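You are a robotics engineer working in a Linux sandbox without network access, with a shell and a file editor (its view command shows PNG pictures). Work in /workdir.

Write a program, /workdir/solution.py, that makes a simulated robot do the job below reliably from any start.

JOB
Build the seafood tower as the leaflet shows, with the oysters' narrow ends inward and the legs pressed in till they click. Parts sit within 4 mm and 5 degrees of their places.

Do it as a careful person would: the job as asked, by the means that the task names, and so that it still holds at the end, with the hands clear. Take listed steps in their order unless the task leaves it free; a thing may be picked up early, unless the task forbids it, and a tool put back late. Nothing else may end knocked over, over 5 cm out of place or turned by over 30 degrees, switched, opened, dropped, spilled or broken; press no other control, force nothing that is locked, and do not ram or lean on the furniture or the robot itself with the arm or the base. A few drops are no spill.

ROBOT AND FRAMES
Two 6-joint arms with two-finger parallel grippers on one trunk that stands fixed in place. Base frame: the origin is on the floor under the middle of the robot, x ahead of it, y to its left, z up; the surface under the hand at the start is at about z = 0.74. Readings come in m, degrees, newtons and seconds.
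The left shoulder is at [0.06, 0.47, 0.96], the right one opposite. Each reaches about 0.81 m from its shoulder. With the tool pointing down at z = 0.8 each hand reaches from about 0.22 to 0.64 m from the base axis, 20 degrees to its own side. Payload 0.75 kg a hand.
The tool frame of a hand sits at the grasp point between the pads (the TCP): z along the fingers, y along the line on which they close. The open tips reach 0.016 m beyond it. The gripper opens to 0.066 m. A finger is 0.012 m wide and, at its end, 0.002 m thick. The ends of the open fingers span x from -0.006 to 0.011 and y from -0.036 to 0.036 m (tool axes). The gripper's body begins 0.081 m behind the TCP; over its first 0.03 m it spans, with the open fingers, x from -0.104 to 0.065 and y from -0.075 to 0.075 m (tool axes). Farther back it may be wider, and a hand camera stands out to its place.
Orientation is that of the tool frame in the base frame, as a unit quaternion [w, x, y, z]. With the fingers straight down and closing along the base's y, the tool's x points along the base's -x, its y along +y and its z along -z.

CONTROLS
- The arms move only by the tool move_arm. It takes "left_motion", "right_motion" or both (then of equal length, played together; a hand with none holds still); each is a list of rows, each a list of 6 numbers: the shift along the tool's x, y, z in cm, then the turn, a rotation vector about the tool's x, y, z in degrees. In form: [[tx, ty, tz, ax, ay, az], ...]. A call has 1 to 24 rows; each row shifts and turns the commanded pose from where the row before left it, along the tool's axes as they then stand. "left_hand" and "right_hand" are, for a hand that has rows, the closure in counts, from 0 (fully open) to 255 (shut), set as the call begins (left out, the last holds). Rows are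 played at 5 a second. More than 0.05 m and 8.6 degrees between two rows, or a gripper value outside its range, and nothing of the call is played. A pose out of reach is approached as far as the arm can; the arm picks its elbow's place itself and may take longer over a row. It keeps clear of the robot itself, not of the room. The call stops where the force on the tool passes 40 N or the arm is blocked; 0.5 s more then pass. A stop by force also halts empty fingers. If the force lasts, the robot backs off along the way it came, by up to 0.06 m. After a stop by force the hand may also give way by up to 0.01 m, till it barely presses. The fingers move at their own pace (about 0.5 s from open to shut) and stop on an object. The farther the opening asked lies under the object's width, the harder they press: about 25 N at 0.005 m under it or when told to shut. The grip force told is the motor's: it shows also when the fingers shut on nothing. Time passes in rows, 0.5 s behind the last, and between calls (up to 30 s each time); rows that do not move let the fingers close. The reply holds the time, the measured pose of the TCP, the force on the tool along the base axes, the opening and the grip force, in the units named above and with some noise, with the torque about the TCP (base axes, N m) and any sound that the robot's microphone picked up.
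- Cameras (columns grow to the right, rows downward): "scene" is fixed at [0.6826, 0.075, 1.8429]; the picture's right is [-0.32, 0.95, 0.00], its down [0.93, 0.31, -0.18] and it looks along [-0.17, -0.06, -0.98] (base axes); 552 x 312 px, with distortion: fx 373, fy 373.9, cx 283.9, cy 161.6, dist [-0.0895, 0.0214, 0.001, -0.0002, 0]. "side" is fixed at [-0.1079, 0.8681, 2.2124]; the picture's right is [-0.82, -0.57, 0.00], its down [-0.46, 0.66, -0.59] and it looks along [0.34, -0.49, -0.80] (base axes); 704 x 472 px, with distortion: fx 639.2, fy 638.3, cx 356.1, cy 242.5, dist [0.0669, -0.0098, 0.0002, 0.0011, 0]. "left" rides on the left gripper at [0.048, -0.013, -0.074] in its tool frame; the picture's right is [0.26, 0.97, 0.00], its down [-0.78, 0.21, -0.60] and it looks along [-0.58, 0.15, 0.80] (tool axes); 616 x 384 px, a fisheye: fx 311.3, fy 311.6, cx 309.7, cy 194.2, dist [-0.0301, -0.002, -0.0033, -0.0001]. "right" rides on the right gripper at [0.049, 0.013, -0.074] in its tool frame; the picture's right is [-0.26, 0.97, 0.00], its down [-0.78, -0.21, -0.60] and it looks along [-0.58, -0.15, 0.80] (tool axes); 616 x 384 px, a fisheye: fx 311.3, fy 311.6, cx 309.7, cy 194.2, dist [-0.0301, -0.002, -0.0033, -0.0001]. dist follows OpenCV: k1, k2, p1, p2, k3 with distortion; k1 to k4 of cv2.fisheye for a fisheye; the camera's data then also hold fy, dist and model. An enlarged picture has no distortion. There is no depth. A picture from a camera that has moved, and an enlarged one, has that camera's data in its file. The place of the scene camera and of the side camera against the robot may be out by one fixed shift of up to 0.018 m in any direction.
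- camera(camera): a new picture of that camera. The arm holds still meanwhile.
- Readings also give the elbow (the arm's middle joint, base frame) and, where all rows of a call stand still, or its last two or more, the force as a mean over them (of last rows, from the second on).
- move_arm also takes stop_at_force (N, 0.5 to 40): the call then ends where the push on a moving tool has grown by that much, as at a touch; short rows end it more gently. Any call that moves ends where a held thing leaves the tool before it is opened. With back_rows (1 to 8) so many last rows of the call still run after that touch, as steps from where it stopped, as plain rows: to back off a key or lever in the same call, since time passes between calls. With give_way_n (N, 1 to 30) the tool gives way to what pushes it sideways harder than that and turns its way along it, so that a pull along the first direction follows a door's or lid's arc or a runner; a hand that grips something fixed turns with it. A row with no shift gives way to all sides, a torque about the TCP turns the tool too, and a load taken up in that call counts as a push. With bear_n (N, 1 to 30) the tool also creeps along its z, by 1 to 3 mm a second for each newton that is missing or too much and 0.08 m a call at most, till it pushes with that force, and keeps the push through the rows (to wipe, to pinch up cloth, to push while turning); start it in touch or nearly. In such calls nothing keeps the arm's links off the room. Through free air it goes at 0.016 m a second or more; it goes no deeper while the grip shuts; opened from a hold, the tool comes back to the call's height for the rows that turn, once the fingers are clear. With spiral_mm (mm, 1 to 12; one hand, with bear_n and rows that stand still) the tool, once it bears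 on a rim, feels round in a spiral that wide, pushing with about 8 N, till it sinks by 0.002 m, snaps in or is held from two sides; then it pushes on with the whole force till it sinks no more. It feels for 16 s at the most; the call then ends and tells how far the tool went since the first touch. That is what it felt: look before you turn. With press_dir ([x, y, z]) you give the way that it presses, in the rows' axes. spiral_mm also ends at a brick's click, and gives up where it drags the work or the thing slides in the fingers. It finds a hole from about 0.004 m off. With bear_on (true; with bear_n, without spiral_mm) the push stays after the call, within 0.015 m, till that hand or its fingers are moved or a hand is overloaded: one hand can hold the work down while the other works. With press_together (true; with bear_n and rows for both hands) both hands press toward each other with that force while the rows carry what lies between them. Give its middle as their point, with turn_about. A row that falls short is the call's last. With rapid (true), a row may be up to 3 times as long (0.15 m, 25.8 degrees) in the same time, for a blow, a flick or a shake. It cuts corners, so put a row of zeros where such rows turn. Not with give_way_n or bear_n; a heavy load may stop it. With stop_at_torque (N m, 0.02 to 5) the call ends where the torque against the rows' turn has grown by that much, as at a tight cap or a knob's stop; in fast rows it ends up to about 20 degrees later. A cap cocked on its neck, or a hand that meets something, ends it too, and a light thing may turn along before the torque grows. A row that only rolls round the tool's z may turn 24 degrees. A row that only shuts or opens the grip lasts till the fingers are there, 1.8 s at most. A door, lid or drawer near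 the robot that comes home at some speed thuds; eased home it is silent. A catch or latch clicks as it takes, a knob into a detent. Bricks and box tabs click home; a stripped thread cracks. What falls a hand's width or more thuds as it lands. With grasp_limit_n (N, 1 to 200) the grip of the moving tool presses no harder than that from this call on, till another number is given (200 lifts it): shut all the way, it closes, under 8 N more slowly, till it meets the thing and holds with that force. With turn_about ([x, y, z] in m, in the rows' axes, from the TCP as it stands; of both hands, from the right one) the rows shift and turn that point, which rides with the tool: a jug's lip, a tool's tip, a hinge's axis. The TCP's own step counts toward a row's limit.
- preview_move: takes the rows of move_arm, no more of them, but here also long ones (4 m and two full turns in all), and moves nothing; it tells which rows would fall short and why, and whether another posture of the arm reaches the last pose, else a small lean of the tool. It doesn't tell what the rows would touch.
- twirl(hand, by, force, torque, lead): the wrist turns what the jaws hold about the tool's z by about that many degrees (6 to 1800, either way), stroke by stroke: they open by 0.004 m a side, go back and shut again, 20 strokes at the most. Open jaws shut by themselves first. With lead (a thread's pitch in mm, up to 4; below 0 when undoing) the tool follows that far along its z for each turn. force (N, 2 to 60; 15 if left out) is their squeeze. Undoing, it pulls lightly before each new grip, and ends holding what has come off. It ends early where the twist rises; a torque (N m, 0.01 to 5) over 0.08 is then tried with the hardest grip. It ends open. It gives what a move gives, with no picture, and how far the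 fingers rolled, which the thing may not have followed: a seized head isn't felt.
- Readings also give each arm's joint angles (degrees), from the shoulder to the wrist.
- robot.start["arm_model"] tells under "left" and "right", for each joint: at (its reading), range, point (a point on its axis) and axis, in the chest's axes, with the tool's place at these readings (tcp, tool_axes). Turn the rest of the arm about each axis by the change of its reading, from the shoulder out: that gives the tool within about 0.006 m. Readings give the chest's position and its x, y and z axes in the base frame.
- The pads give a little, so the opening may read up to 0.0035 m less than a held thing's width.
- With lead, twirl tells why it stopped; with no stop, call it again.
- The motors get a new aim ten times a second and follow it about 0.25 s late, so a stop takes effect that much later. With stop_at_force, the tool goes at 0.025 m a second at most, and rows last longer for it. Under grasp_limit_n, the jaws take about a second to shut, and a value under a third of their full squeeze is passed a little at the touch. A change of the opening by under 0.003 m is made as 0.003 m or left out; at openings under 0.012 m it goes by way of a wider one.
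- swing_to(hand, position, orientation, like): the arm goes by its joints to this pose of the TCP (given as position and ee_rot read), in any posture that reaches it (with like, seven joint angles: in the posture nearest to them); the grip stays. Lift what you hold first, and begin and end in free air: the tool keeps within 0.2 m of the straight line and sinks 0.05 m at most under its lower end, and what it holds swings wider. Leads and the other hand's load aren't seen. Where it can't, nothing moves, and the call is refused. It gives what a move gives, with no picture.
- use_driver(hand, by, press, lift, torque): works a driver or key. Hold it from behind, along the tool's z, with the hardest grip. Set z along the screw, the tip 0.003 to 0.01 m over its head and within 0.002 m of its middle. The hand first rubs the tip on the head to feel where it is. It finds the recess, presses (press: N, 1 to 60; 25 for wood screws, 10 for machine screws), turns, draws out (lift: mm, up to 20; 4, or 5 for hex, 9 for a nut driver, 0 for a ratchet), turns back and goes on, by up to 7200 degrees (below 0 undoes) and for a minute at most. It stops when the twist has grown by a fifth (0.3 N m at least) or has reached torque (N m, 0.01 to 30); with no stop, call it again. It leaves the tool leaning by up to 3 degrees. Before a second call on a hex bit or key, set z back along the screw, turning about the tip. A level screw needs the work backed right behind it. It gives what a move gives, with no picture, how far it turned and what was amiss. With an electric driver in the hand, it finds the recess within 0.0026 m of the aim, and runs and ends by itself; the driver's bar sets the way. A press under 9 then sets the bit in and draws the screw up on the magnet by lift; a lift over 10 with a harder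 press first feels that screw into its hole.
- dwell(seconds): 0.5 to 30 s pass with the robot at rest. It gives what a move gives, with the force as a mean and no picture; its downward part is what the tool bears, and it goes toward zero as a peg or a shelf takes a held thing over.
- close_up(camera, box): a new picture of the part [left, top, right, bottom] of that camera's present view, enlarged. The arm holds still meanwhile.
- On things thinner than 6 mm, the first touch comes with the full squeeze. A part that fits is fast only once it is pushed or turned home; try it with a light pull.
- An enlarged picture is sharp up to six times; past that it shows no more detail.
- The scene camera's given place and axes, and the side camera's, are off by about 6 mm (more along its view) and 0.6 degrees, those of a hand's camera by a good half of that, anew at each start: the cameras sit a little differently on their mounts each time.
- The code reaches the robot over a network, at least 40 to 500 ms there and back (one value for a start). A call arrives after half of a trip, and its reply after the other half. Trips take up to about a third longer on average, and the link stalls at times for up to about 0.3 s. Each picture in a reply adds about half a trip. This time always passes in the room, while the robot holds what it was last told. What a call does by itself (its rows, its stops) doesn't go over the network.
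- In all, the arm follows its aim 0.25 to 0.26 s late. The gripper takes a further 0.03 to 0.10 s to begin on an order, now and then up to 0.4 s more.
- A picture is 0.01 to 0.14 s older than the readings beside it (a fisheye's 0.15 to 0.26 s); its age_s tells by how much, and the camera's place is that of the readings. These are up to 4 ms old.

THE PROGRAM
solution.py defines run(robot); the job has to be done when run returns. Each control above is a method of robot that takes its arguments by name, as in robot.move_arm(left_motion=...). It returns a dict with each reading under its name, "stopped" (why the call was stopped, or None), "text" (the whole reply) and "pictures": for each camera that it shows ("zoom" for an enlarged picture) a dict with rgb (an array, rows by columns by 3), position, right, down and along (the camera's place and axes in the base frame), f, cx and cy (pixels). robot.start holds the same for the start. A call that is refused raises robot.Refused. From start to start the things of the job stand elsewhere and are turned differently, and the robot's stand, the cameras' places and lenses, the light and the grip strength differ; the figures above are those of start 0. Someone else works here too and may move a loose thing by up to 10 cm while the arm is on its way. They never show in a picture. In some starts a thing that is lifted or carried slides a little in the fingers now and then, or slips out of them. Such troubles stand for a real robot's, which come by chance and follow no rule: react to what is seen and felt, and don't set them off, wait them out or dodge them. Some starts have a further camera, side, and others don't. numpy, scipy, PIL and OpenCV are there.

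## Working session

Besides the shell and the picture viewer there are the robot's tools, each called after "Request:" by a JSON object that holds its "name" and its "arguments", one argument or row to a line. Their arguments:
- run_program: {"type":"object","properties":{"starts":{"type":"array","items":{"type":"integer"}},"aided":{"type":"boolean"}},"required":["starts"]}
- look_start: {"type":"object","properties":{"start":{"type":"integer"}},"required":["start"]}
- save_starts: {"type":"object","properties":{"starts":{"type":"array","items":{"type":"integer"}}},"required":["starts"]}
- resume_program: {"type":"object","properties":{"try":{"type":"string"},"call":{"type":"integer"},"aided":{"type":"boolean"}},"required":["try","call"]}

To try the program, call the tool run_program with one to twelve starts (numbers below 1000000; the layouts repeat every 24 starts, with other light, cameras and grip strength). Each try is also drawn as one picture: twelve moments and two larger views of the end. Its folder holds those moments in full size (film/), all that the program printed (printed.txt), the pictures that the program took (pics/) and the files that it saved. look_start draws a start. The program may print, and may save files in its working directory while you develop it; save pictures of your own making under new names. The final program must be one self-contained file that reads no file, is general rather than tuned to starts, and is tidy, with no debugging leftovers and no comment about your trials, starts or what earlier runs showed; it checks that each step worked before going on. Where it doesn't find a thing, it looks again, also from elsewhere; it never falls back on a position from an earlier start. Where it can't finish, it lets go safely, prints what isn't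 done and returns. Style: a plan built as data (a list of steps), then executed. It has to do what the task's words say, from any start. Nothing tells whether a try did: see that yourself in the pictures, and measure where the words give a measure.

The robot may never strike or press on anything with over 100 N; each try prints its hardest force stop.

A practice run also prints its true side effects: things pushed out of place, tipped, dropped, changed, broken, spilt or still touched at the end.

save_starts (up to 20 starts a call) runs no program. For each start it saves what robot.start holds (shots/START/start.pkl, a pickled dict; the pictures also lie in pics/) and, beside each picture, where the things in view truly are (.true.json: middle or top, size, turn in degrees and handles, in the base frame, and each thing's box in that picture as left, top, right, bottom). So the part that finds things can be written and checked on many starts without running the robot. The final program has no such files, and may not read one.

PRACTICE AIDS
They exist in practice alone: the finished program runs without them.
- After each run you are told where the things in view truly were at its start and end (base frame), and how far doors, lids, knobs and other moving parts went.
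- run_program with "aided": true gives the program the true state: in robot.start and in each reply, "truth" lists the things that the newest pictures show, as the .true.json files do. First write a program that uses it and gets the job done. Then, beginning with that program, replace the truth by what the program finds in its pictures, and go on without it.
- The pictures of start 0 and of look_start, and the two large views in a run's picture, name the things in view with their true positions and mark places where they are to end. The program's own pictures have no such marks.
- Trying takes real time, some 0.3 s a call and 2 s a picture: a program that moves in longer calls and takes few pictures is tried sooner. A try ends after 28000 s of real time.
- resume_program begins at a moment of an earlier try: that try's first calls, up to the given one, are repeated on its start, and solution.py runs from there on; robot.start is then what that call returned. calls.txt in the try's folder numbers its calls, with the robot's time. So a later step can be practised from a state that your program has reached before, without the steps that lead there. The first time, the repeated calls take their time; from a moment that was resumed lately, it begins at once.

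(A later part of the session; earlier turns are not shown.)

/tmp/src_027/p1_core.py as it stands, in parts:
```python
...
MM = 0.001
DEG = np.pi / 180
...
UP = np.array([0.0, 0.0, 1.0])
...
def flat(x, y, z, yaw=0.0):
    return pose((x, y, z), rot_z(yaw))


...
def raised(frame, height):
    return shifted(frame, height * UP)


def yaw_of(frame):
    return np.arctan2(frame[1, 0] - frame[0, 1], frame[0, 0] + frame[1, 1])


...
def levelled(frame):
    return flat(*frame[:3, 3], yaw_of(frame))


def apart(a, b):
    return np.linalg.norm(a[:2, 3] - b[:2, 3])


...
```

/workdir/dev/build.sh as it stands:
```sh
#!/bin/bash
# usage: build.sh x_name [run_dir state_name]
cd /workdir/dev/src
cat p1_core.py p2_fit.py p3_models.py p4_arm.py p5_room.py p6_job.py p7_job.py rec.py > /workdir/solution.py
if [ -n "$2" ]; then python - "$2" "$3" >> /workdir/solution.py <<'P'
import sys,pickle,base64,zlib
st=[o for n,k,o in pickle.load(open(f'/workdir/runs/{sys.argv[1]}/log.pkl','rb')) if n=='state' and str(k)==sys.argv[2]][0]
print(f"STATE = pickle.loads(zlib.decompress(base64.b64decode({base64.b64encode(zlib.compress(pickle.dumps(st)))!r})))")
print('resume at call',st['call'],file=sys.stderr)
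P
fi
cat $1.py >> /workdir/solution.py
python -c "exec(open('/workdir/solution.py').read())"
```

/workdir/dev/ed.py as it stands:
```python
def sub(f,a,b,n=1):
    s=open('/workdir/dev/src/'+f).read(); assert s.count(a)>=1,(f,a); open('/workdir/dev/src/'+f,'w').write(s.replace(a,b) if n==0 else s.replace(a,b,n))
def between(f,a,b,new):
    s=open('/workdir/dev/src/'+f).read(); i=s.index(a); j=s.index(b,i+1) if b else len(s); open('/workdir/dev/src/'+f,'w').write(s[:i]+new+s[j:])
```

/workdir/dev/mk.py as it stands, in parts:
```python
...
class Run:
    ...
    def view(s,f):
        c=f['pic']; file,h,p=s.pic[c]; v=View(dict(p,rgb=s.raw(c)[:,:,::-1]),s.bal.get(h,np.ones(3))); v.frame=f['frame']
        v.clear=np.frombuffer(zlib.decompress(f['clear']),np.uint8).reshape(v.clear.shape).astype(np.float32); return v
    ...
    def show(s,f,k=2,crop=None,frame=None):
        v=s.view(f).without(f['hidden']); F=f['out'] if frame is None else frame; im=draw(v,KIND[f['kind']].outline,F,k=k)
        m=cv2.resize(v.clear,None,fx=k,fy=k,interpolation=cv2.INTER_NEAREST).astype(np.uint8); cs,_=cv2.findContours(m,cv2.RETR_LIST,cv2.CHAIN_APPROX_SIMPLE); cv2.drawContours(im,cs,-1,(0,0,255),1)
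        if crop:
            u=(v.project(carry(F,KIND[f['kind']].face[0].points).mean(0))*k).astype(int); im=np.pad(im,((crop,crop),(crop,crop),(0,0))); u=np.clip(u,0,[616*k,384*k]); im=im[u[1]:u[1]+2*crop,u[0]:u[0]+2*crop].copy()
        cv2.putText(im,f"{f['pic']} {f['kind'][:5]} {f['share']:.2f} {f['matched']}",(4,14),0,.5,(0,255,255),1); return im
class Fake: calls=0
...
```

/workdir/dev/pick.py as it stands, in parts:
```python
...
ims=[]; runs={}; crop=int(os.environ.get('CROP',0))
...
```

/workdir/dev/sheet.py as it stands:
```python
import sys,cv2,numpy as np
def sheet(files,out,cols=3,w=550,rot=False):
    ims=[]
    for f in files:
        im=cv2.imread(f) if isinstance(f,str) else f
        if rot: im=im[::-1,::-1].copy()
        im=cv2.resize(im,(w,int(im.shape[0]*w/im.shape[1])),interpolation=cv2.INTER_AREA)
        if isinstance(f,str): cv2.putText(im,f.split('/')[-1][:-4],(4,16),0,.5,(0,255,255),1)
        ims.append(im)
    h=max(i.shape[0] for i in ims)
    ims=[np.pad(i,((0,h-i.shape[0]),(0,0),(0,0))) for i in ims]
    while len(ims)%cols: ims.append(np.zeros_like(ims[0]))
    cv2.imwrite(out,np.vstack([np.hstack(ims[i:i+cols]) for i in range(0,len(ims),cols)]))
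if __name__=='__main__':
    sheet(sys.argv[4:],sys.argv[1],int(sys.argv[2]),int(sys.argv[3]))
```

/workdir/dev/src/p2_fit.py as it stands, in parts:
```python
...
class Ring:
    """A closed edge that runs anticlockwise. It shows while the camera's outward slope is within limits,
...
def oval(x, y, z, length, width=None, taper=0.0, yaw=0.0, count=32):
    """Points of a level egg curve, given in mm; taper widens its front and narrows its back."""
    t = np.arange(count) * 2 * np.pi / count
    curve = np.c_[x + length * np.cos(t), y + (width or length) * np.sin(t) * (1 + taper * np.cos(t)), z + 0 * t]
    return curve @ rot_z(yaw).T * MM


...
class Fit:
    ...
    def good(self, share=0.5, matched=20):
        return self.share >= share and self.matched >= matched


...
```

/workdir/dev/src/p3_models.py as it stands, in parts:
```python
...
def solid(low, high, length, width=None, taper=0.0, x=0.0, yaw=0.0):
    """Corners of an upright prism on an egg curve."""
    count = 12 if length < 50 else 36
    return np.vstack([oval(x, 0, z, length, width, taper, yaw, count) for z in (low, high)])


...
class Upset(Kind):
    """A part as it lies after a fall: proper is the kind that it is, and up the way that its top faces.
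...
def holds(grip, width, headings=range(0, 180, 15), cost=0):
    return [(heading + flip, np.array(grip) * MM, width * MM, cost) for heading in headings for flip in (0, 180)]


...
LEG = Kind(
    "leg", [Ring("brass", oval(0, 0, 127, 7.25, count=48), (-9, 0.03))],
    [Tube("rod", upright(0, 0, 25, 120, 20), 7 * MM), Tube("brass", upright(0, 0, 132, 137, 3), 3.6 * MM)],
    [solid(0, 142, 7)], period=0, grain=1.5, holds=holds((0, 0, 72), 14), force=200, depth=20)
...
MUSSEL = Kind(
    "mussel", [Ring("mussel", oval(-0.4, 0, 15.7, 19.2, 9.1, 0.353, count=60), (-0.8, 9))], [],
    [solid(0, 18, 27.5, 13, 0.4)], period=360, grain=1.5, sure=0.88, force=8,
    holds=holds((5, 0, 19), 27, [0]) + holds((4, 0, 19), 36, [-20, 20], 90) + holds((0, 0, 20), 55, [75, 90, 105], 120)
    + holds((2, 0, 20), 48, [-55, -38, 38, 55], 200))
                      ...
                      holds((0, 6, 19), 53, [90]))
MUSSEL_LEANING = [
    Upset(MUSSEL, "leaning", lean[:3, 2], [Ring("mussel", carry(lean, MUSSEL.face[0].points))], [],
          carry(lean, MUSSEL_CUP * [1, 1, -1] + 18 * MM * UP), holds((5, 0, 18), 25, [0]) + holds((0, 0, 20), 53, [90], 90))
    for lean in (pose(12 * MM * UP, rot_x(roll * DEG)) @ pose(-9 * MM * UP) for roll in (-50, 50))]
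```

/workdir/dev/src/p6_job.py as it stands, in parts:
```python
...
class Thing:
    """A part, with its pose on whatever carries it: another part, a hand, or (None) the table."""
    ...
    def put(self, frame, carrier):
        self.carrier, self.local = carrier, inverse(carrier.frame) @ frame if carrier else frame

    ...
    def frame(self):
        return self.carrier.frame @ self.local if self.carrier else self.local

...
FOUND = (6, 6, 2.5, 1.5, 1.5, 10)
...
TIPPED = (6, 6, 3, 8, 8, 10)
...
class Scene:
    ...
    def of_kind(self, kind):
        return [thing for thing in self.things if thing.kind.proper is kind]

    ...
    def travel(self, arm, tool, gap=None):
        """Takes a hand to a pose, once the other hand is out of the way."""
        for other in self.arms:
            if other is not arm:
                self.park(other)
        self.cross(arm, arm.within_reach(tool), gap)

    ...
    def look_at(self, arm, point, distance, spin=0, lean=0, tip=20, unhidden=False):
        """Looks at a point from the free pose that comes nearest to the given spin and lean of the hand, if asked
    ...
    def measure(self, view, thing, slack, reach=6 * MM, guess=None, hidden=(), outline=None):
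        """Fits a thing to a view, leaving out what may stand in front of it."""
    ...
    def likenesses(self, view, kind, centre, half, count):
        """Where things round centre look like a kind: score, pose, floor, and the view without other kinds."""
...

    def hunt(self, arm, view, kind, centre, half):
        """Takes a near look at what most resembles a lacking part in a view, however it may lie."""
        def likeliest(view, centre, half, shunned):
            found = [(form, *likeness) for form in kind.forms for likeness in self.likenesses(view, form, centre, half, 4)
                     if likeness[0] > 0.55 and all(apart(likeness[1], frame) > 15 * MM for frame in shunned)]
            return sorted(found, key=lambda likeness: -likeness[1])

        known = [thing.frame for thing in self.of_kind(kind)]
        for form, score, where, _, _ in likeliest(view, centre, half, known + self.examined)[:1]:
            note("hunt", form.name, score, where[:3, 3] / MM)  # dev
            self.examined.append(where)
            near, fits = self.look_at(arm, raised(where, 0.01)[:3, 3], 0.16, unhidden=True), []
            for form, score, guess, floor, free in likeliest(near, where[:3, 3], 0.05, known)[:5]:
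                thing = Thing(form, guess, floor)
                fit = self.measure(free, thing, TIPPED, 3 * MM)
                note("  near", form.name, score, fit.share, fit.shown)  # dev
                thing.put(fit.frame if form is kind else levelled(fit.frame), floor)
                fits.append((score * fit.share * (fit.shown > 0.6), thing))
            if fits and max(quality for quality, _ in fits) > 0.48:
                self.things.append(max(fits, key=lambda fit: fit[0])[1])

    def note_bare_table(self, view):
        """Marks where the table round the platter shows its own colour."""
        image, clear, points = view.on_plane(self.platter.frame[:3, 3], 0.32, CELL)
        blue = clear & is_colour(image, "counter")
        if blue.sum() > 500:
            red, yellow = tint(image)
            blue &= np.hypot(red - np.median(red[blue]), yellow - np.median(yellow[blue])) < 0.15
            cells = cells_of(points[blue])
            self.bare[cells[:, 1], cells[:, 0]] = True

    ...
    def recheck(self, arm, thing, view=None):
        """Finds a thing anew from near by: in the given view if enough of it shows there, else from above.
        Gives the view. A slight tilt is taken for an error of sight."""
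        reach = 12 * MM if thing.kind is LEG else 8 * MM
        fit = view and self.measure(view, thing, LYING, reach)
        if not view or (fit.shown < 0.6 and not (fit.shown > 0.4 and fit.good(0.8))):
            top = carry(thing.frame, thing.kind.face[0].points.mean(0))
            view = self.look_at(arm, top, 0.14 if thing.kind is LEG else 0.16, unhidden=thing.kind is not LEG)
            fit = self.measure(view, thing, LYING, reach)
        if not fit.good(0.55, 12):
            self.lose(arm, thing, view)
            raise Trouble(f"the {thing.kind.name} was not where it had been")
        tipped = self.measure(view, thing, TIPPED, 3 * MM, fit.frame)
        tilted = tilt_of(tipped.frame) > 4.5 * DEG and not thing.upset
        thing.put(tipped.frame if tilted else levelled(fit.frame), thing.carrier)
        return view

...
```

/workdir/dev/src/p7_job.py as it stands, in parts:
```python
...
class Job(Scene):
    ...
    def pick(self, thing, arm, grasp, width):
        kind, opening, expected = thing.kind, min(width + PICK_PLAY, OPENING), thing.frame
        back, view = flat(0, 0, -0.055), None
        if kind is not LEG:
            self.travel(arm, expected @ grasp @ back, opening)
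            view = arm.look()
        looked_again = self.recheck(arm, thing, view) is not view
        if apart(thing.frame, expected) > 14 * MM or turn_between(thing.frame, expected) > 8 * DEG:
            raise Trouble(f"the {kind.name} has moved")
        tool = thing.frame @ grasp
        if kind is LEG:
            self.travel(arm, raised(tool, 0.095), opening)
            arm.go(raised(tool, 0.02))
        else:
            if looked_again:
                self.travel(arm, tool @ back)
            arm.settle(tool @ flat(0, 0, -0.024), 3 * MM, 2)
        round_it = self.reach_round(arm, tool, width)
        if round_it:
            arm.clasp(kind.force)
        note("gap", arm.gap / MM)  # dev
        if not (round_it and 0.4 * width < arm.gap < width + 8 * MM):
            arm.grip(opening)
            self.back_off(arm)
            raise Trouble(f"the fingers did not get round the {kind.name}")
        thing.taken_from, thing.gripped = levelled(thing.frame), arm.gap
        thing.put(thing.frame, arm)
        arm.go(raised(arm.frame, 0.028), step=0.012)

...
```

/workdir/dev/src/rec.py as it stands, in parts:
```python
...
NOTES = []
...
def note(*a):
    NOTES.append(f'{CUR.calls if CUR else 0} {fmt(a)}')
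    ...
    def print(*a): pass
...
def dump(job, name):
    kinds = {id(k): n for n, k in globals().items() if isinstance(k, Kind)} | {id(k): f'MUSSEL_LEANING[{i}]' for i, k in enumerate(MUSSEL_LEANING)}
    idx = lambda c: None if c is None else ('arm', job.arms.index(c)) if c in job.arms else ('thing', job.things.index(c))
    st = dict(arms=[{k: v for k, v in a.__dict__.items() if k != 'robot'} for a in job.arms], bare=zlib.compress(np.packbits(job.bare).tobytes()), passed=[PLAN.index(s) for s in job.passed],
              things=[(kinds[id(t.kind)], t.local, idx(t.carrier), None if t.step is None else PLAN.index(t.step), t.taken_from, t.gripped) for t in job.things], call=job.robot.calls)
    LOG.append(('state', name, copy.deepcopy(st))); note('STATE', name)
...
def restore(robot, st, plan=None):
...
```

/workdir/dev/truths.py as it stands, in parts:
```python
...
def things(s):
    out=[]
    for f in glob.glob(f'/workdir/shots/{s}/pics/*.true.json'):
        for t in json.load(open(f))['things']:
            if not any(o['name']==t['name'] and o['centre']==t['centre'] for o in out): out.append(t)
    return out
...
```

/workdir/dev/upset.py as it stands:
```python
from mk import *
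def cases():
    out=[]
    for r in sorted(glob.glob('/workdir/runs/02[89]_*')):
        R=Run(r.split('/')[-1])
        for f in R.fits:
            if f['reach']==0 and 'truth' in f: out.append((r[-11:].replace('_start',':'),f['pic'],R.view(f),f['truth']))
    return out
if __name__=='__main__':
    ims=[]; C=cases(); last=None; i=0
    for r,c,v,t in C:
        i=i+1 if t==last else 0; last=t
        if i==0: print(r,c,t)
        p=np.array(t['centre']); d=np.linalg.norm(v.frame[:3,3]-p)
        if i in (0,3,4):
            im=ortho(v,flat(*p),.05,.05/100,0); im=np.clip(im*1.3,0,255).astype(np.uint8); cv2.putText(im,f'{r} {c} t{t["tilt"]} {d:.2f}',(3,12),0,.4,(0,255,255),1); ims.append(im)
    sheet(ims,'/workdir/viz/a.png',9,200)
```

```bash
cd /workdir/dev; cat > e.py <<'E'
from ed import *
between('p3_models.py','MUSSEL_LEANING = [','','''MUSSEL_LEANING = Upset(MUSSEL, "leaning", UP, [Ring("mussel", oval(0, 0, 15, 19, 5.6, 0.35, count=48))], [],
                       solid(0, 22, 27.5, 15, 0.3), holds((5, 0, 18), 33, [0]) + holds((0, 0, 20), 53, [90], 90))
''')
sub('rec.py',''' | {id(k): f'MUSSEL_LEANING[{i}]' for i, k in enumerate(MUSSEL_LEANING)}''','')
between('p6_job.py','    def hunt(self','    def note_bare_table','''    def resembling(self, view, kind, centre, half, shunned=()):
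        """What looks like a part that is not known yet, however it may lie, the likeliest first."""
        shunned = [*shunned] + [thing.frame for thing in self.of_kind(kind)]
        found = [(score, Thing(form, guess, floor), free) for form in kind.forms
                 for score, guess, floor, free in self.likenesses(view, form, centre, half, 4)
                 if score > 0.6 and all(apart(guess, frame) > 15 * MM for frame in shunned)]
        return sorted(found, key=lambda likeness: -likeness[0])

    def hunt(self, arm, view, kind, centre, half):
        """Takes a near look at what most resembles a lacking part in a view, and notes it if it is that part."""
        for _, suspect, _ in self.resembling(view, kind, centre, half, self.examined)[:1]:
            note("hunt", suspect.kind.name, suspect.frame[:3, 3] / MM)  # dev
            self.examined.append(suspect.frame)
            near = self.look_at(arm, raised(suspect.frame, 0.01)[:3, 3], 0.16, unhidden=True)
            least, best = 0.52, None
            for score, thing, free in self.resembling(near, kind, suspect.frame[:3, 3], 0.05)[:5]:
                fit = max((self.measure(free, thing, TIPPED if thing.kind is kind else FOUND, reach * MM,
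                                        thing.frame @ flat(0, 0, 0, turn * DEG))
                           for turn in (0, -8, 8, 172, 180, 188) for reach in (2, 4)), key=lambda fit: fit.matched)
                note("  near", thing.kind.name, score, fit.share, fit.shown)  # dev
                if fit.shown > 0.6 and score * fit.share > least:
                    least, best = score * fit.share, thing
                    thing.put(levelled(fit.frame) if thing.upset else fit.frame, thing.carrier)
            self.things += [best] * bool(best)

''')
sub('p6_job.py','''        reach = 12 * MM if thing.kind is LEG else 8 * MM
''','''        reach = (12 if thing.kind is LEG else 4 if thing.upset else 8) * MM
''')
sub('p6_job.py','''        if not fit.good(0.55, 12):
            self.lose''','''        if not fit.good(0.42 if thing.upset else 0.55, 12):
            self.lose''')
sub('p7_job.py','''        if kind is not LEG:
            self.travel(arm, expected @ grasp @ back, opening)''','''        if kind is not LEG and not thing.upset:
            self.travel(arm, expected @ grasp @ back, opening)''')
sub('p7_job.py','''                self.travel(arm, tool @ back)''','''                self.travel(arm, tool @ back, opening)''')
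E
python e.py; sed -i "/^KIND\['mussel leaning'\]/d" mk.py
cat > t_u9.py <<'E'
from upset import *
import time
for r in sorted(glob.glob('/workdir/runs/02[89]_*')):
    R=Run(r.split('/')[-1]); S=[o for n,k,o in R.log if n=='state' and 'arms' in o]
    for f in R.fits:
        if f['reach']==0 and 'truth' in f:
            st=min((s for s in S if s['call']>=f['pic']),key=lambda s:s['call']); job=restore(Fake(),copy.deepcopy(st)); t=f['truth']; p=np.array(t['centre'])
            job.things.remove(min(job.of_kind(MUSSEL),key=lambda m:np.linalg.norm(m.frame[:2,3]-p[:2])))
            v=R.view(f); d=np.linalg.norm(v.frame[:3,3]-p)
            if d>.2: continue
            job.look_at=lambda *a,**k:v; NOTES.clear(); n=len(job.things)
            job.hunt(job.arms[0],v,MUSSEL,p,.06); b=job.things[-1]
            print(r[-11:],f['pic'],t['tilt'],t['yaw'],'->',(b.kind.name[7:],round(yaw_of(b.frame)/DEG),((b.frame[:3,3]-p)[:2]*1000).round()) if len(job.things)>n else None,[' '.join(x.split()[-4:-1]) for x in NOTES if 'near' in x][:4])
E
OMP_NUM_THREADS=1 python t_u9.py
```

```text
028_start62 131 180 -83.0 -> ('upside down', -96, array([-13.,  16.])) ['side 0.90 0.57', 'down 0.89 0.63', 'down 0.65 0.43', 'side 0.62 0.43']
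028_start62 133 180 -83.0 -> ('upside down', -88, array([-13.,  11.])) ['down 0.90 0.60', 'side 0.88 0.58', 'down 0.63 0.49', 'side 0.62 0.46']
028_start62 136 180 -83.0 -> ('upside down', -86, array([-13.,  14.])) ['down 0.94 0.69', 'side 0.88 0.60', 'side 0.61 0.52', 'down 0.60 0.68']
028_start64 86 180 -117.0 -> None ['down 0.91 0.54', 'side 0.89 0.58']
028_start64 88 180 -117.0 -> ('upside down', -117, array([6., 1.])) ['side 0.94 0.58', 'down 0.92 0.96', 'down 0.64 0.54']
028_start64 91 180 -117.0 -> ('upside down', -116, array([6., 1.])) ['down 0.95 0.85', 'side 0.93 0.60']
029_start52 81 180 -63.0 -> ('upside down', -60, array([-12., -17.])) ['down 0.98 0.79', 'side 0.91 0.62', 'down 0.76 0.40', 'side 0.73 0.52']
029_start52 83 180 -63.0 -> ('upside down', -62, array([-12., -15.])) ['down 0.94 0.73', 'side 0.86 0.56', 'side 0.77 0.44', 'down 0.77 0.49']
029_start52 86 180 -63.0 -> None ['side 0.71 0.50', 'down 0.62 0.44', 'down 0.61 0.48']
029_start54 129 180 -86.0 -> ('on its side', 90, array([-7.,  2.])) ['down 0.91 0.56', 'side 0.90 0.67', 'down 0.72 0.52', 'down 0.70 0.44']
029_start54 131 180 -86.0 -> ('on its side', -90, array([-6.,  9.])) ['side 0.92 0.58', 'down 0.87 0.54', 'down 0.73 0.56', 'side 0.72 0.40']
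029_start54 134 180 -86.0 -> ('upside down', -85, array([-8., 11.])) ['side 0.89 0.62', 'down 0.89 0.71', 'side 0.77 0.62', 'down 0.75 0.54']
029_start64 58 83 178.0 -> ('on its side', -3, array([8., 1.])) ['side 0.97 0.85', 'down 0.93 0.60', 'side 0.84 0.58', 'down 0.82 0.54']
029_start64 60 83 178.0 -> ('on its side', 0, array([ 5., -1.])) ['side 0.97 0.69', 'down 0.87 0.60', 'down 0.79 0.58', 'side 0.77 0.50']
029_start64 63 83 178.0 -> ('on its side', -4, array([14.,  2.])) ['side 0.95 0.77', 'down 0.91 0.58', 'side 0.89 0.81', 'down 0.83 0.60']
029_start64 90 180 -94.0 -> ('upside down', -92, array([ 7., -0.])) ['down 0.98 0.90', 'side 0.91 0.56', 'down 0.69 0.58', 'side 0.62 0.44']
029_start64 92 180 -94.0 -> ('upside down', -93, array([5., 1.])) ['down 0.98 0.92', 'side 0.92 0.52', 'down 0.68 0.52', 'down 0.61 0.44']
029_start64 95 180 -94.0 -> ('upside down', -91, array([6., 1.])) ['down 0.97 0.77', 'side 0.90 0.56', 'side 0.61 0.40', 'down 0.60 0.40']
029_start68 105 180 88.0 -> ('upside down', 87, array([-11.,   7.])) ['down 0.93 0.79', 'side 0.87 0.56', 'down 0.64 0.40', 'side 0.63 0.40']
029_start68 107 180 88.0 -> ('upside down', 86, array([-11.,   5.])) ['down 0.94 0.79', 'side 0.91 0.62', 'down 0.64 0.40', 'side 0.64 0.46']
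029_start68 110 180 88.0 -> ('upside down', 87, array([-14.,   8.])) ['down 0.92 0.77', 'side 0.86 0.50', 'side 0.63 0.29', 'side 0.62 0.46']
029_start69 97 59 -149.0 -> ('upside down', -143, array([11.,  8.])) ['mussel 0.88 0.58', 'down 0.77 0.79', 'down 0.77 0.42', 'side 0.75 0.40']
029_start69 99 59 -149.0 -> ('', -55, array([-18., -41.])) ['mussel 0.98 1.00', 'side 0.67 0.35', 'side 0.62 0.42', 'down 0.60 0.52']
029_start69 102 59 -149.0 -> ('', -55, array([-20., -39.])) ['mussel 0.98 1.00', 'side 0.68 0.48', 'leaning 0.64 0.73', 'side 0.63 0.44']
029_start69 200 180 -24.0 -> ('upside down', -22, array([1., 5.])) ['down 0.95 0.92', 'side 0.88 0.67', 'side 0.81 0.48', 'down 0.78 0.56']
029_start69 202 180 -24.0 -> ('upside down', -24, array([2., 3.])) ['down 0.94 0.90', 'side 0.81 0.58', 'side 0.66 0.54', 'down 0.63 0.50']
029_start69 205 180 -24.0 -> ('upside down', -24, array([-2.,  4.])) ['down 0.95 0.94', 'side 0.91 0.60', 'side 0.78 0.50', 'down 0.74 0.52']
029_start70 78 63 -145.0 -> ('leaning', -149, array([13.,  6.])) ['mussel 0.90 0.58', 'leaning 0.83 0.71', 'down 0.75 0.62', 'side 0.73 0.40']
029_start70 80 63 -145.0 -> ('leaning', -146, array([12.,  4.])) ['leaning 0.96 1.00', 'down 0.80 0.56', 'mussel 0.77 0.48', 'side 0.77 0.62']
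029_start70 83 63 -145.0 -> ('leaning', -148, array([11.,  8.])) ['leaning 0.93 0.75', 'side 0.81 0.50', 'down 0.81 0.62', 'side 0.76 0.50']
029_start70 112 168 -49.0 -> ('upside down', -46, array([19.,  3.])) ['down 0.95 0.73', 'side 0.87 0.69', 'side 0.74 0.55', 'side 0.71 0.50']
029_start70 114 168 -49.0 -> ('upside down', -49, array([15.,  2.])) ['down 0.91 0.71', 'side 0.86 0.58', 'side 0.75 0.58', 'down 0.65 0.57']
029_start70 117 168 -49.0 -> ('upside down', -45, array([17.,  4.])) ['down 0.95 0.69', 'side 0.87 0.71', 'side 0.73 0.77', 'side 0.71 0.58']
```

```bash
cd /workdir/dev; for r in 026_start56 026_start57 025_start55; do echo $r; grep -E "STATE|TROUBLE" ../runs/$r/notes.txt | grep -B2 -A1 "left the tool" | cut -c1-120; done
```

```text
026_start56
533 STATE 533
558 STATE 558
571 TROUBLE the left arm stopped in row 8 (left hand): the held thing left the tool; the commanded pose is now the measu
639 STATE 639
026_start57
534 STATE 534
539 STATE 539
550 TROUBLE the left arm stopped in row 9 (left hand): the held thing left the tool; the commanded pose is now the measu
617 STATE 617
025_start55
638 STATE 638
661 STATE 661
675 TROUBLE the left arm stopped in row 11 (left hand): the held thing left the tool; the commanded pose is now the meas
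684 STATE 684
```

```bash
cd /workdir/dev; ./build.sh x_all 026_start56 558
```

```text
resume at call 558
```

Request:
{"name": "resume_program", "arguments": {
  "try": "026_start56",
  "call": 558,
  "aided": true
}}

```text
start 56: the program ran to its end; ended at 1552 s after 170 calls; force stops 0; side effects: none; picture: runs/030_start56/film.png
truly, at the start (base frame, m): large ice platter middle [0.393, -0.053, 0.76], turned -91.0 degrees; oyster middle [0.282, 0.349, 0.755], turned 7.0 degrees; oyster middle [0.285, 0.266, 0.755], turned -5.0 degrees; oyster middle [0.289, 0.183, 0.755], turned 5.0 degrees; oyster middle [0.374, 0.352, 0.755], turned -2.0 degrees; oyster middle [0.377, 0.269, 0.755], turned 10.0 degrees; oyster middle [0.38, 0.186, 0.755], turned -1.0 degrees; lemon half middle [0.285, -0.272, 0.755], turned -90.0 degrees; lemon half middle [0.285, -0.338, 0.755], turned -90.0 degrees; lemon half middle [0.285, -0.404, 0.755], turned -90.0 degrees; sauce pot middle [0.285, -0.47, 0.761], turned -90.0 degrees; small ice dish middle [0.455, -0.34, 0.777], turned -90.0 degrees; prawn middle [0.453, 0.358, 0.752], turned 8.0 degrees; mussel middle [0.653, 0.249, 0.749], turned -141.0 degrees; prawn middle [0.457, 0.274, 0.752], turned -3.0 degrees; mussel middle [0.614, 0.385, 0.749], turned -109.0 degrees
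truly, at the end (base frame, m): large ice platter middle [0.393, -0.053, 0.76], turned -91.0 degrees; oyster middle [0.31, -0.005, 0.771], turned 149.0 degrees; oyster middle [0.31, -0.1, 0.771], turned -151.0 degrees; oyster middle [0.391, -0.15, 0.771], turned -90.0 degrees; oyster middle [0.394, 0.041, 0.771], turned 89.0 degrees; oyster middle [0.476, -0.008, 0.771], turned 30.0 degrees; oyster middle [0.474, -0.104, 0.771], turned -30.0 degrees; lemon half middle [0.449, 0.042, 0.771], turned 59.0 degrees; lemon half middle [0.449, -0.15, 0.771], turned -91.0 degrees; lemon half middle [0.282, -0.051, 0.771], turned -16.0 degrees; sauce pot middle [0.393, -0.053, 0.777], turned -91.0 degrees; small ice dish middle [0.405, -0.054, 0.904], turned -91.0 degrees; prawn middle [0.366, -0.011, 0.892], turned 120.0 degrees; mussel middle [0.419, -0.099, 0.892], turned -60.0 degrees; prawn middle [0.368, -0.098, 0.892], turned -118.0 degrees; mussel middle [0.341, -0.055, 0.894], turned 178.0 degrees
2 troubles 727 EVAL sa1 0.0mm 0deg z0 t0 | oy6 2.1mm 1deg z0 t0 | le3 2.0mm 0deg z0 t0 | sm1 1.7mm 0deg z0 t0 | pr2 3.3mm 3deg z2 t0 | mu2 3.3mm 1deg z2 t17
```

```bash
cd /workdir/dev; r=$(ls -d ../runs/030*); grep -E "TROUBLE|hunt|near|plan right|gap|EVAL|END" $r/notes.txt | cut -c1-200; ./build.sh x_all 026_start57 539
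```

```text
568 gap 31.60
571 TROUBLE the left arm stopped in row 6 (left hand): the held thing left the tool; the commanded pose is now the measured one
581 hunt prawn upside down [479.49 345.   743.  ]
583   near prawn upside down 0.99 0.98 1.00
583   near prawn 0.88 0.54 1.00
583 plan right prawn upside down left 45 75.00 tilt 60.00 [485.91 351.67 795.98] 27.00 86.97
593 gap 30.80
594 plan right prawn upside down left 45 75.00 tilt 59.77 [485.89 351.66 795.98] 0 74.09
611 gap 31.60
633 gap 25.00
640 TROUBLE the left arm would meet the robot's body
661 gap 25.40
681 gap 25.40
705 gap 25.70
727 EVAL sa1 0.0mm 0deg z0 t0 | oy6 2.1mm 1deg z0 t0 | le3 2.0mm 0deg z0 t0 | sm1 1.7mm 0deg z0 t0 | pr2 3.3mm 3deg z2 t0 | mu2 3.3mm 1deg z2 t17
727 END real 439.52 cpu 9.41resume at call 539
```

Request:
{"name": "resume_program", "arguments": {
  "try": "026_start57",
  "call": 539,
  "aided": true
}}

```text
start 57: the program ran to its end; ended at 2213 s after 330 calls; force stops 0; side effects: none; picture: runs/031_start57/film.png
truly, at the start (base frame, m): large ice platter middle [0.398, -0.05, 0.76], turned -90.0 degrees; oyster middle [0.276, 0.323, 0.755], turned 17.0 degrees; oyster middle [0.293, 0.242, 0.755], turned 5.0 degrees; oyster middle [0.311, 0.16, 0.755], turned 15.0 degrees; oyster middle [0.366, 0.342, 0.755], turned 8.0 degrees; oyster middle [0.383, 0.261, 0.755], turned 20.0 degrees; oyster middle [0.401, 0.18, 0.755], turned 9.0 degrees; lemon half middle [0.295, -0.274, 0.755], turned -94.0 degrees; lemon half middle [0.291, -0.34, 0.755], turned -94.0 degrees; lemon half middle [0.287, -0.405, 0.755], turned -94.0 degrees; sauce pot middle [0.282, -0.471, 0.761], turned -94.0 degrees; small ice dish middle [0.46, -0.353, 0.777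], turned -94.0 degrees; prawn middle [0.443, 0.361, 0.753], turned 18.0 degrees; mussel middle [0.509, 0.372, 0.753], turned 6.0 degrees; prawn middle [0.461, 0.279, 0.753], turned 7.0 degrees; mussel middle [0.614, 0.318, 0.749], turned -23.0 degrees
truly, at the end (base frame, m): large ice platter middle [0.402, -0.054, 0.76], turned -92.0 degrees; oyster middle [0.275, 0.323, 0.755], turned 17.0 degrees; oyster middle [0.483, -0.009, 0.771], turned 28.0 degrees; oyster middle [0.482, -0.103, 0.771], turned -33.0 degrees; oyster middle [0.365, 0.316, 0.755], turned 26.0 degrees; oyster middle [0.421, 0.253, 0.755], turned 44.0 degrees; oyster middle [0.401, 0.182, 0.755], turned -2.0 degrees; lemon half middle [0.469, 0.053, 0.783], turned 151.0 degrees; lemon half middle [0.453, -0.152, 0.771], turned -94.0 degrees; lemon half middle [0.288, -0.048, 0.773], turned -18.0 degrees; sauce pot middle [0.398, -0.052, 0.78], turned -104.0 degrees; small ice dish middle [0.377, -0.031, 0.826], turned -106.0 degrees; prawn middle [0.442, 0.361, 0.752], turned 18.0 degrees; mussel middle [0.508, 0.378, 0.753], turned 8.0 degrees; prawn middle [0.515, 0.318, 0.752], turned -60.0 degrees; mussel middle [0.614, 0.318, 0.749], turned -23.0 degrees
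stopping: gave up on: lay mussel at 300 degrees on the small dish
not done: 4 lay mussel at 300 degrees on the small dish
18 troubles 868 EVAL sa1 4.5mm 0deg z2 t10 | oy6 310.7mm 90deg z16 t0 | le3 14.2mm 0deg z10 t91 | sm1 43.6mm 14deg z101 t10 | pr2 349.5mm 164deg z36 t0 | mu2 385.1mm 67deg z40 t0
```

```bash
cd /workdir/dev; r=$(ls -d ../runs/031*); grep -E "TROUBLE|hunt|near|plan right|gap|EVAL|END" $r/notes.txt | cut -c1-200
```

```text
549 gap 25.90
565 TROUBLE the small dish is not to be found
582 TROUBLE the small dish is not to be found
610 gap 24.80
624 TROUBLE the small dish is not to be found
638 TROUBLE the small dish is not to be found
652 TROUBLE the small dish is not to be found
666 TROUBLE the small dish is not to be found
680 TROUBLE the small dish is not to be found
694 TROUBLE the small dish is not to be found
708 TROUBLE the small dish is not to be found
722 TROUBLE the small dish is not to be found
736 TROUBLE the small dish is not to be found
750 TROUBLE the small dish is not to be found
764 TROUBLE the small dish is not to be found
778 TROUBLE the small dish is not to be found
792 TROUBLE the small dish is not to be found
808 TROUBLE the small dish is not to be found
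821 TROUBLE the right arm would meet the robot's body
842 gap 25.60
856 TROUBLE the small dish is not to be found
868 EVAL sa1 4.5mm 0deg z2 t10 | oy6 310.7mm 90deg z16 t0 | le3 14.2mm 0deg z10 t91 | sm1 43.6mm 14deg z101 t10 | pr2 349.5mm 164deg z36 t0 | mu2 385.1mm 67deg z40 t0
868 END real 881.47 cpu 32.53
```

```bash
cd /workdir/dev; awk '$1>=640' ../runs/030_start56/notes.txt | cut -c1-150 | grep -v "^[0-9]*   >>" | head -80
```

```text
640 TROUBLE the left arm would meet the robot's body
641 STATE 641
641 hop False 103.74 [0.28 0.09 0.74]
644   fit mussel 1.00 52 [ 0.12  0.02 -0.18] [-0.19 -0.04 -0.1 ]
644 held [ 0.12  0.02 -0.18] [-0.19 -0.04 -0.1 ]
644 hop False 87.94 [0.28 0.09 0.74]
647 place 1.15 [ 0.7  -0.71 -0.37] 0.00
649 STATE 649
649 plan mussel right -10 0 9.27 17.77
654   fit mussel 1.00 60 [-0.54  0.31 -0.25] [-0.05  0.09 -0.02]
654   fit mussel 1.00 60 [-0.13 -0.24  0.12] [-0.96  0.26  0.1 ]
659 pick 1.66 [ 0.47 -0.51  1.51] -0.50
661 gap 25.40
663   fit mussel 1.00 42 [ 1.33 -0.12  0.19] [ 0.45 -0.06 -0.18]
663 held [ 1.33 -0.12  0.19] [ 0.45 -0.06 -0.18]
663 hop True 21.90
666   fit mussel 1.00 43 [0.79 0.15 0.76] [ 0.49 -2.18  0.12]
666 held [0.79 0.15 0.76] [ 0.49 -2.18  0.12]
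666 hop True 6.11
666   fit small dish 0.88 43 [ 1.62  0.7  -0.25] [-0.11 -0.23 -0.25]
669 place 0.37 [0.84 0.1  1.62] 2.60
672   fit mussel 1.00 60 [ 0.03 -0.    0.92] [ 0.   -0.09  0.17]
672   fit mussel 1.00 60 [-0.11  0.05  0.22] [ 0.11  0.02 -0.05]
672   fit small dish 0.85 55 [ 1.87  1.18 -0.24] [-0.06 -0.27 -0.26]
672 result mu [0.63 0.49 0.92] [-0.2   0.19  0.35]
672 STATE 672
672 plan mussel left 20 0 7.00 27.74
676   fit mussel 1.00 60 [2.25 0.92 1.88] [0.01 0.03 0.46]
676   fit mussel 1.00 60 [0.07 0.08 0.62] [ 0.5  -0.19 -0.02]
679 pick 1.33 [-0.55  1.2   0.16] -1.10
681 gap 25.40
683   fit mussel 1.00 53 [-2.3  -0.45 -1.04] [-0.34  0.74  0.03]
683 held [-2.3  -0.45 -1.04] [-0.34  0.74  0.03]
683 hop True 26.00
686   fit mussel 1.00 53 [ 0.34 -0.01 -0.34] [-0.33 -0.19 -0.14]
686 held [ 0.34 -0.01 -0.34] [-0.33 -0.19 -0.14]
686 hop True 11.48
686   fit small dish 0.84 51 [-0.83  4.28  0.12] [-0.07  0.06 -0.42]
690 place 1.18 [ 0.97 -0.    0.88] -0.60
693   fit mussel 1.00 60 [0.11 1.79 1.14] [ 0.01 -0.02 -0.17]
693   fit mussel 1.00 60 [0.44 0.16 0.56] [ 0.65 -1.77 -0.05]
693   fit small dish 0.71 44 [-0.98  4.36 -0.05] [-0.05  0.04 -0.41]
693 result mu [0.48 0.71 1.29] [-0.01 -0.07  0.78]
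693 STATE 693
693 plan mussel left 15 0 4.50 17.86
697   fit mussel 1.00 60 [-3.    2.41 -0.31] [ 0.02 -0.05 -0.34]
697   fit mussel 1.00 60 [ 0.39  0.29 -0.07] [ 1.08 -1.7  -0.21]
703 pick 0.71 [ 0.51  0.5  -0.  ] -0.60
705 gap 25.70
707   fit mussel 1.02 54 [-3.1   0.1  -1.61] [0.02 1.09 0.38]
707 held [-3.1   0.1  -1.61] [0.02 1.09 0.38]
707 hop True 21.20
710   fit mussel 1.02 54 [ 0.13 -0.3   0.01] [-0.99 -0.11 -0.31]
710 held [ 0.13 -0.3   0.01] [-0.99 -0.11 -0.31]
710 hop True 8.12
710   fit small dish 0.79 48 [-0.68 -1.15 -1.31] [-0.01 -0.02 -0.2 ]
713 place 1.17 [ 0.66 -0.5   6.2 ] 2.70
716   fit mussel 1.00 60 [ 2.12 -0.97  1.88] [ 0.02 -0.01 -0.12]
716   fit mussel 1.00 60 [ 0.04 -0.07  0.53] [-0.08 -0.26 -0.02]
716   fit small dish 0.61 38 [-0.8  -0.33 -1.12] [ 0.12 -0.01 -0.11]
716 result mu [1.15 0.53 1.68] [ 0.12 -0.01 -0.35]
716 STATE 716
719   fit prawn 0.62 5 [ 0.83 -0.41  0.15] [0.   0.01 0.16]
719   fit prawn 0.90 9 [ 0.15  0.03 -0.08] [-0.02  0.01 -0.69]
719   fit mussel 1.00 24 [-0.66 -0.68  0.1 ] [ 0.04 -0.01  1.79]
719   fit mussel 1.00 38 [-0.39  1.24  0.16] [-0.13 -0.02 -0.3 ]
719 result mu [0.07 1.94 1.44] [-0.14 -0.09  0.48]
719   fit mussel 0.68 41 [-0.13 -0.83 -0.36] [ 0.15 -0.16 -1.23]
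719 result mu [ 1.01 -0.3   1.32] [ 0.27 -0.17 -1.58]
719   fit prawn 0.96 46 [0.07 0.04 0.09] [0.   0.1  0.05]
719 result pr [-2.58  1.22  0.29] [ 0.15  0.15 -0.36]
721   fit prawn 0.92 44 [ 0.41 -0.64  0.24] [-0.01 -0.08  0.42]
721 result pr [ 1.36 -1.32  0.27] [ 0.1  -0.15  0.15]
721   fit prawn 0.94 32 [-0.03  0.35 -0.25] [0.04 0.02 1.73]
721 result pr [-1.88 -1.27  0.92] [-0.09  0.04  3.64]
721   fit mussel 1.00 19 [-0.29 -0.09 -0.05] [ 0.  -0.  -0.1]
725   fit mussel 1.00 60 [0.34 0.45 0.58] [ 0.11 -0.01 -0.1 ]
725   fit mussel 1.00 60 [0.02 0.47 0.  ] [ 1.8  -0.07 -0.09]
725   fit small dish 0.71 44 [1.14 0.81 0.33] [-0.   -0.13 -0.31]
725 result mu [ 1.12 -0.14  1.1 ] [-0.11  0.07  0.56]
```

```bash
cd /workdir/dev; cat pick.py; cat > t_v.py <<'E'
from mk import *
R=Run('030_start56'); ims=[R.show(f,k=3,crop=200) for f in R.fits if f['kind']=='mussel' and f['pic']>655 and f['slack']!=FOUND and f['slack']!=TIPPED]
sheet(ims[-18:],'/workdir/viz/a.png',6,300)
E
OMP_NUM_THREADS=1 python t_v.py
```

```text
"""python pick.py RUN:pic:kindprefix ... : chosen fits drawn (cropped if CROP is set)"""
from mk import *
import os
ims=[]; runs={}; crop=int(os.environ.get('CROP',0))
for a in sys.argv[1:]:
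    r,c,*k=a.split(':'); R=runs.setdefault(r,None) or Run(r); runs[r]=R; c=min(R.pic,key=lambda p:abs(p-int(c)))
    fs=[f for f in R.fits if f['pic']==c and (not k or f['kind'].startswith(k[0]))]
    if fs and tuple(fs[0]['slack'])==HELD_ROD: KIND['leg']=Kind('leg',LEG_FOOT[:1],LEG_FOOT[1:],LEG.solids,0,1)
    im=R.show(fs[int(k[1]) if len(k)>1 else 0],k=2,crop=crop) if fs else cv2.resize(R.raw(c),None,fx=2,fy=2); KIND['leg']=LEG
    ims.append(im)
sheet(ims,'/workdir/viz/a.png',4 if crop else 3 if len(ims)>4 else 2,380 if crop else 560 if len(ims)>4 else 700)
```

```bash
cd /workdir/dev; OMP_NUM_THREADS=1 python pick.py 030_start56:710:mussel 030_start56:716:mussel 030_start56:719:mussel 030_start56:725:mussel; ls ../runs/030_start56/film | tail -3
```

```text
09_1133s.png
10_1403s.png
11_1552s.png
```

View /workdir/viz/a.png

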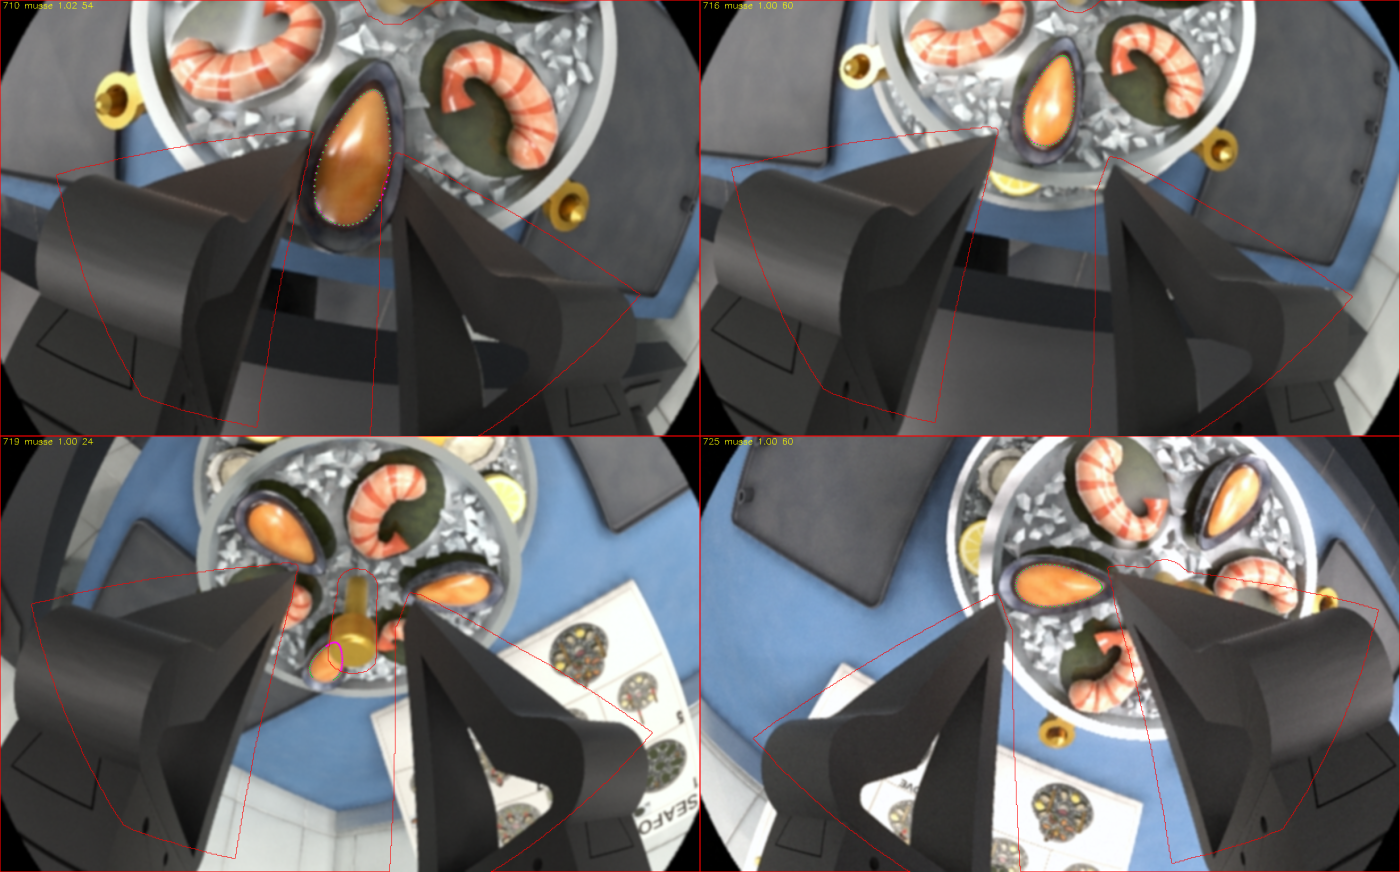

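```bash
cd /workdir/dev; cat > st6.py <<'E'
import glob,re,sys,numpy as np,collections
D=collections.defaultdict(list)
for r in sorted(sum([glob.glob(f'/workdir/runs/{a}*') for a in sys.argv[1:]],[])):
    L=open(r+'/notes.txt').read().split('\n'); kind=None; goal=False; plan=''; last=None
    for l in L:
        w=l.split()
        if len(w)<2: continue
        if w[1]=='plan': kind=w[2]; plan=' '.join(w[2:7])
        if w[1]=='hop': goal=w[2]=='True'
        if w[1]=='place' and goal:
            v=[float(x) for x in re.findall(r'-?\d+\.?\d*',l)]; last=(v[2:5],v[5],w[0])
        if w[1]=='result' and last:
            v=[float(x) for x in re.findall(r'-?\d+\.?\d*',l)]
            D[kind].append(last[0][2])
            if last[0][2]>2.8: print(r[-11:],last[2],plan,last[0],last[1],'->',v[1:7])
            last=None
    print('   ',r[-11:],[l[l.index('EVAL'):] for l in L if 'EVAL' in l])
for k,v in D.items(): print(k,len(v),np.percentile(v,[0,10,50,90,100]))
E
python st6.py 025 026 030
```

```text
Traceback (most recent call last):
  File "/workdir/dev/st6.py", line 11, in <module>
    v=[float(x) for x in re.findall(r'-?\d+\.?\d*',l)]; last=(v[2:5],v[5],w[0])
                                                                     ~^^^
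IndexError: list index out of range
```

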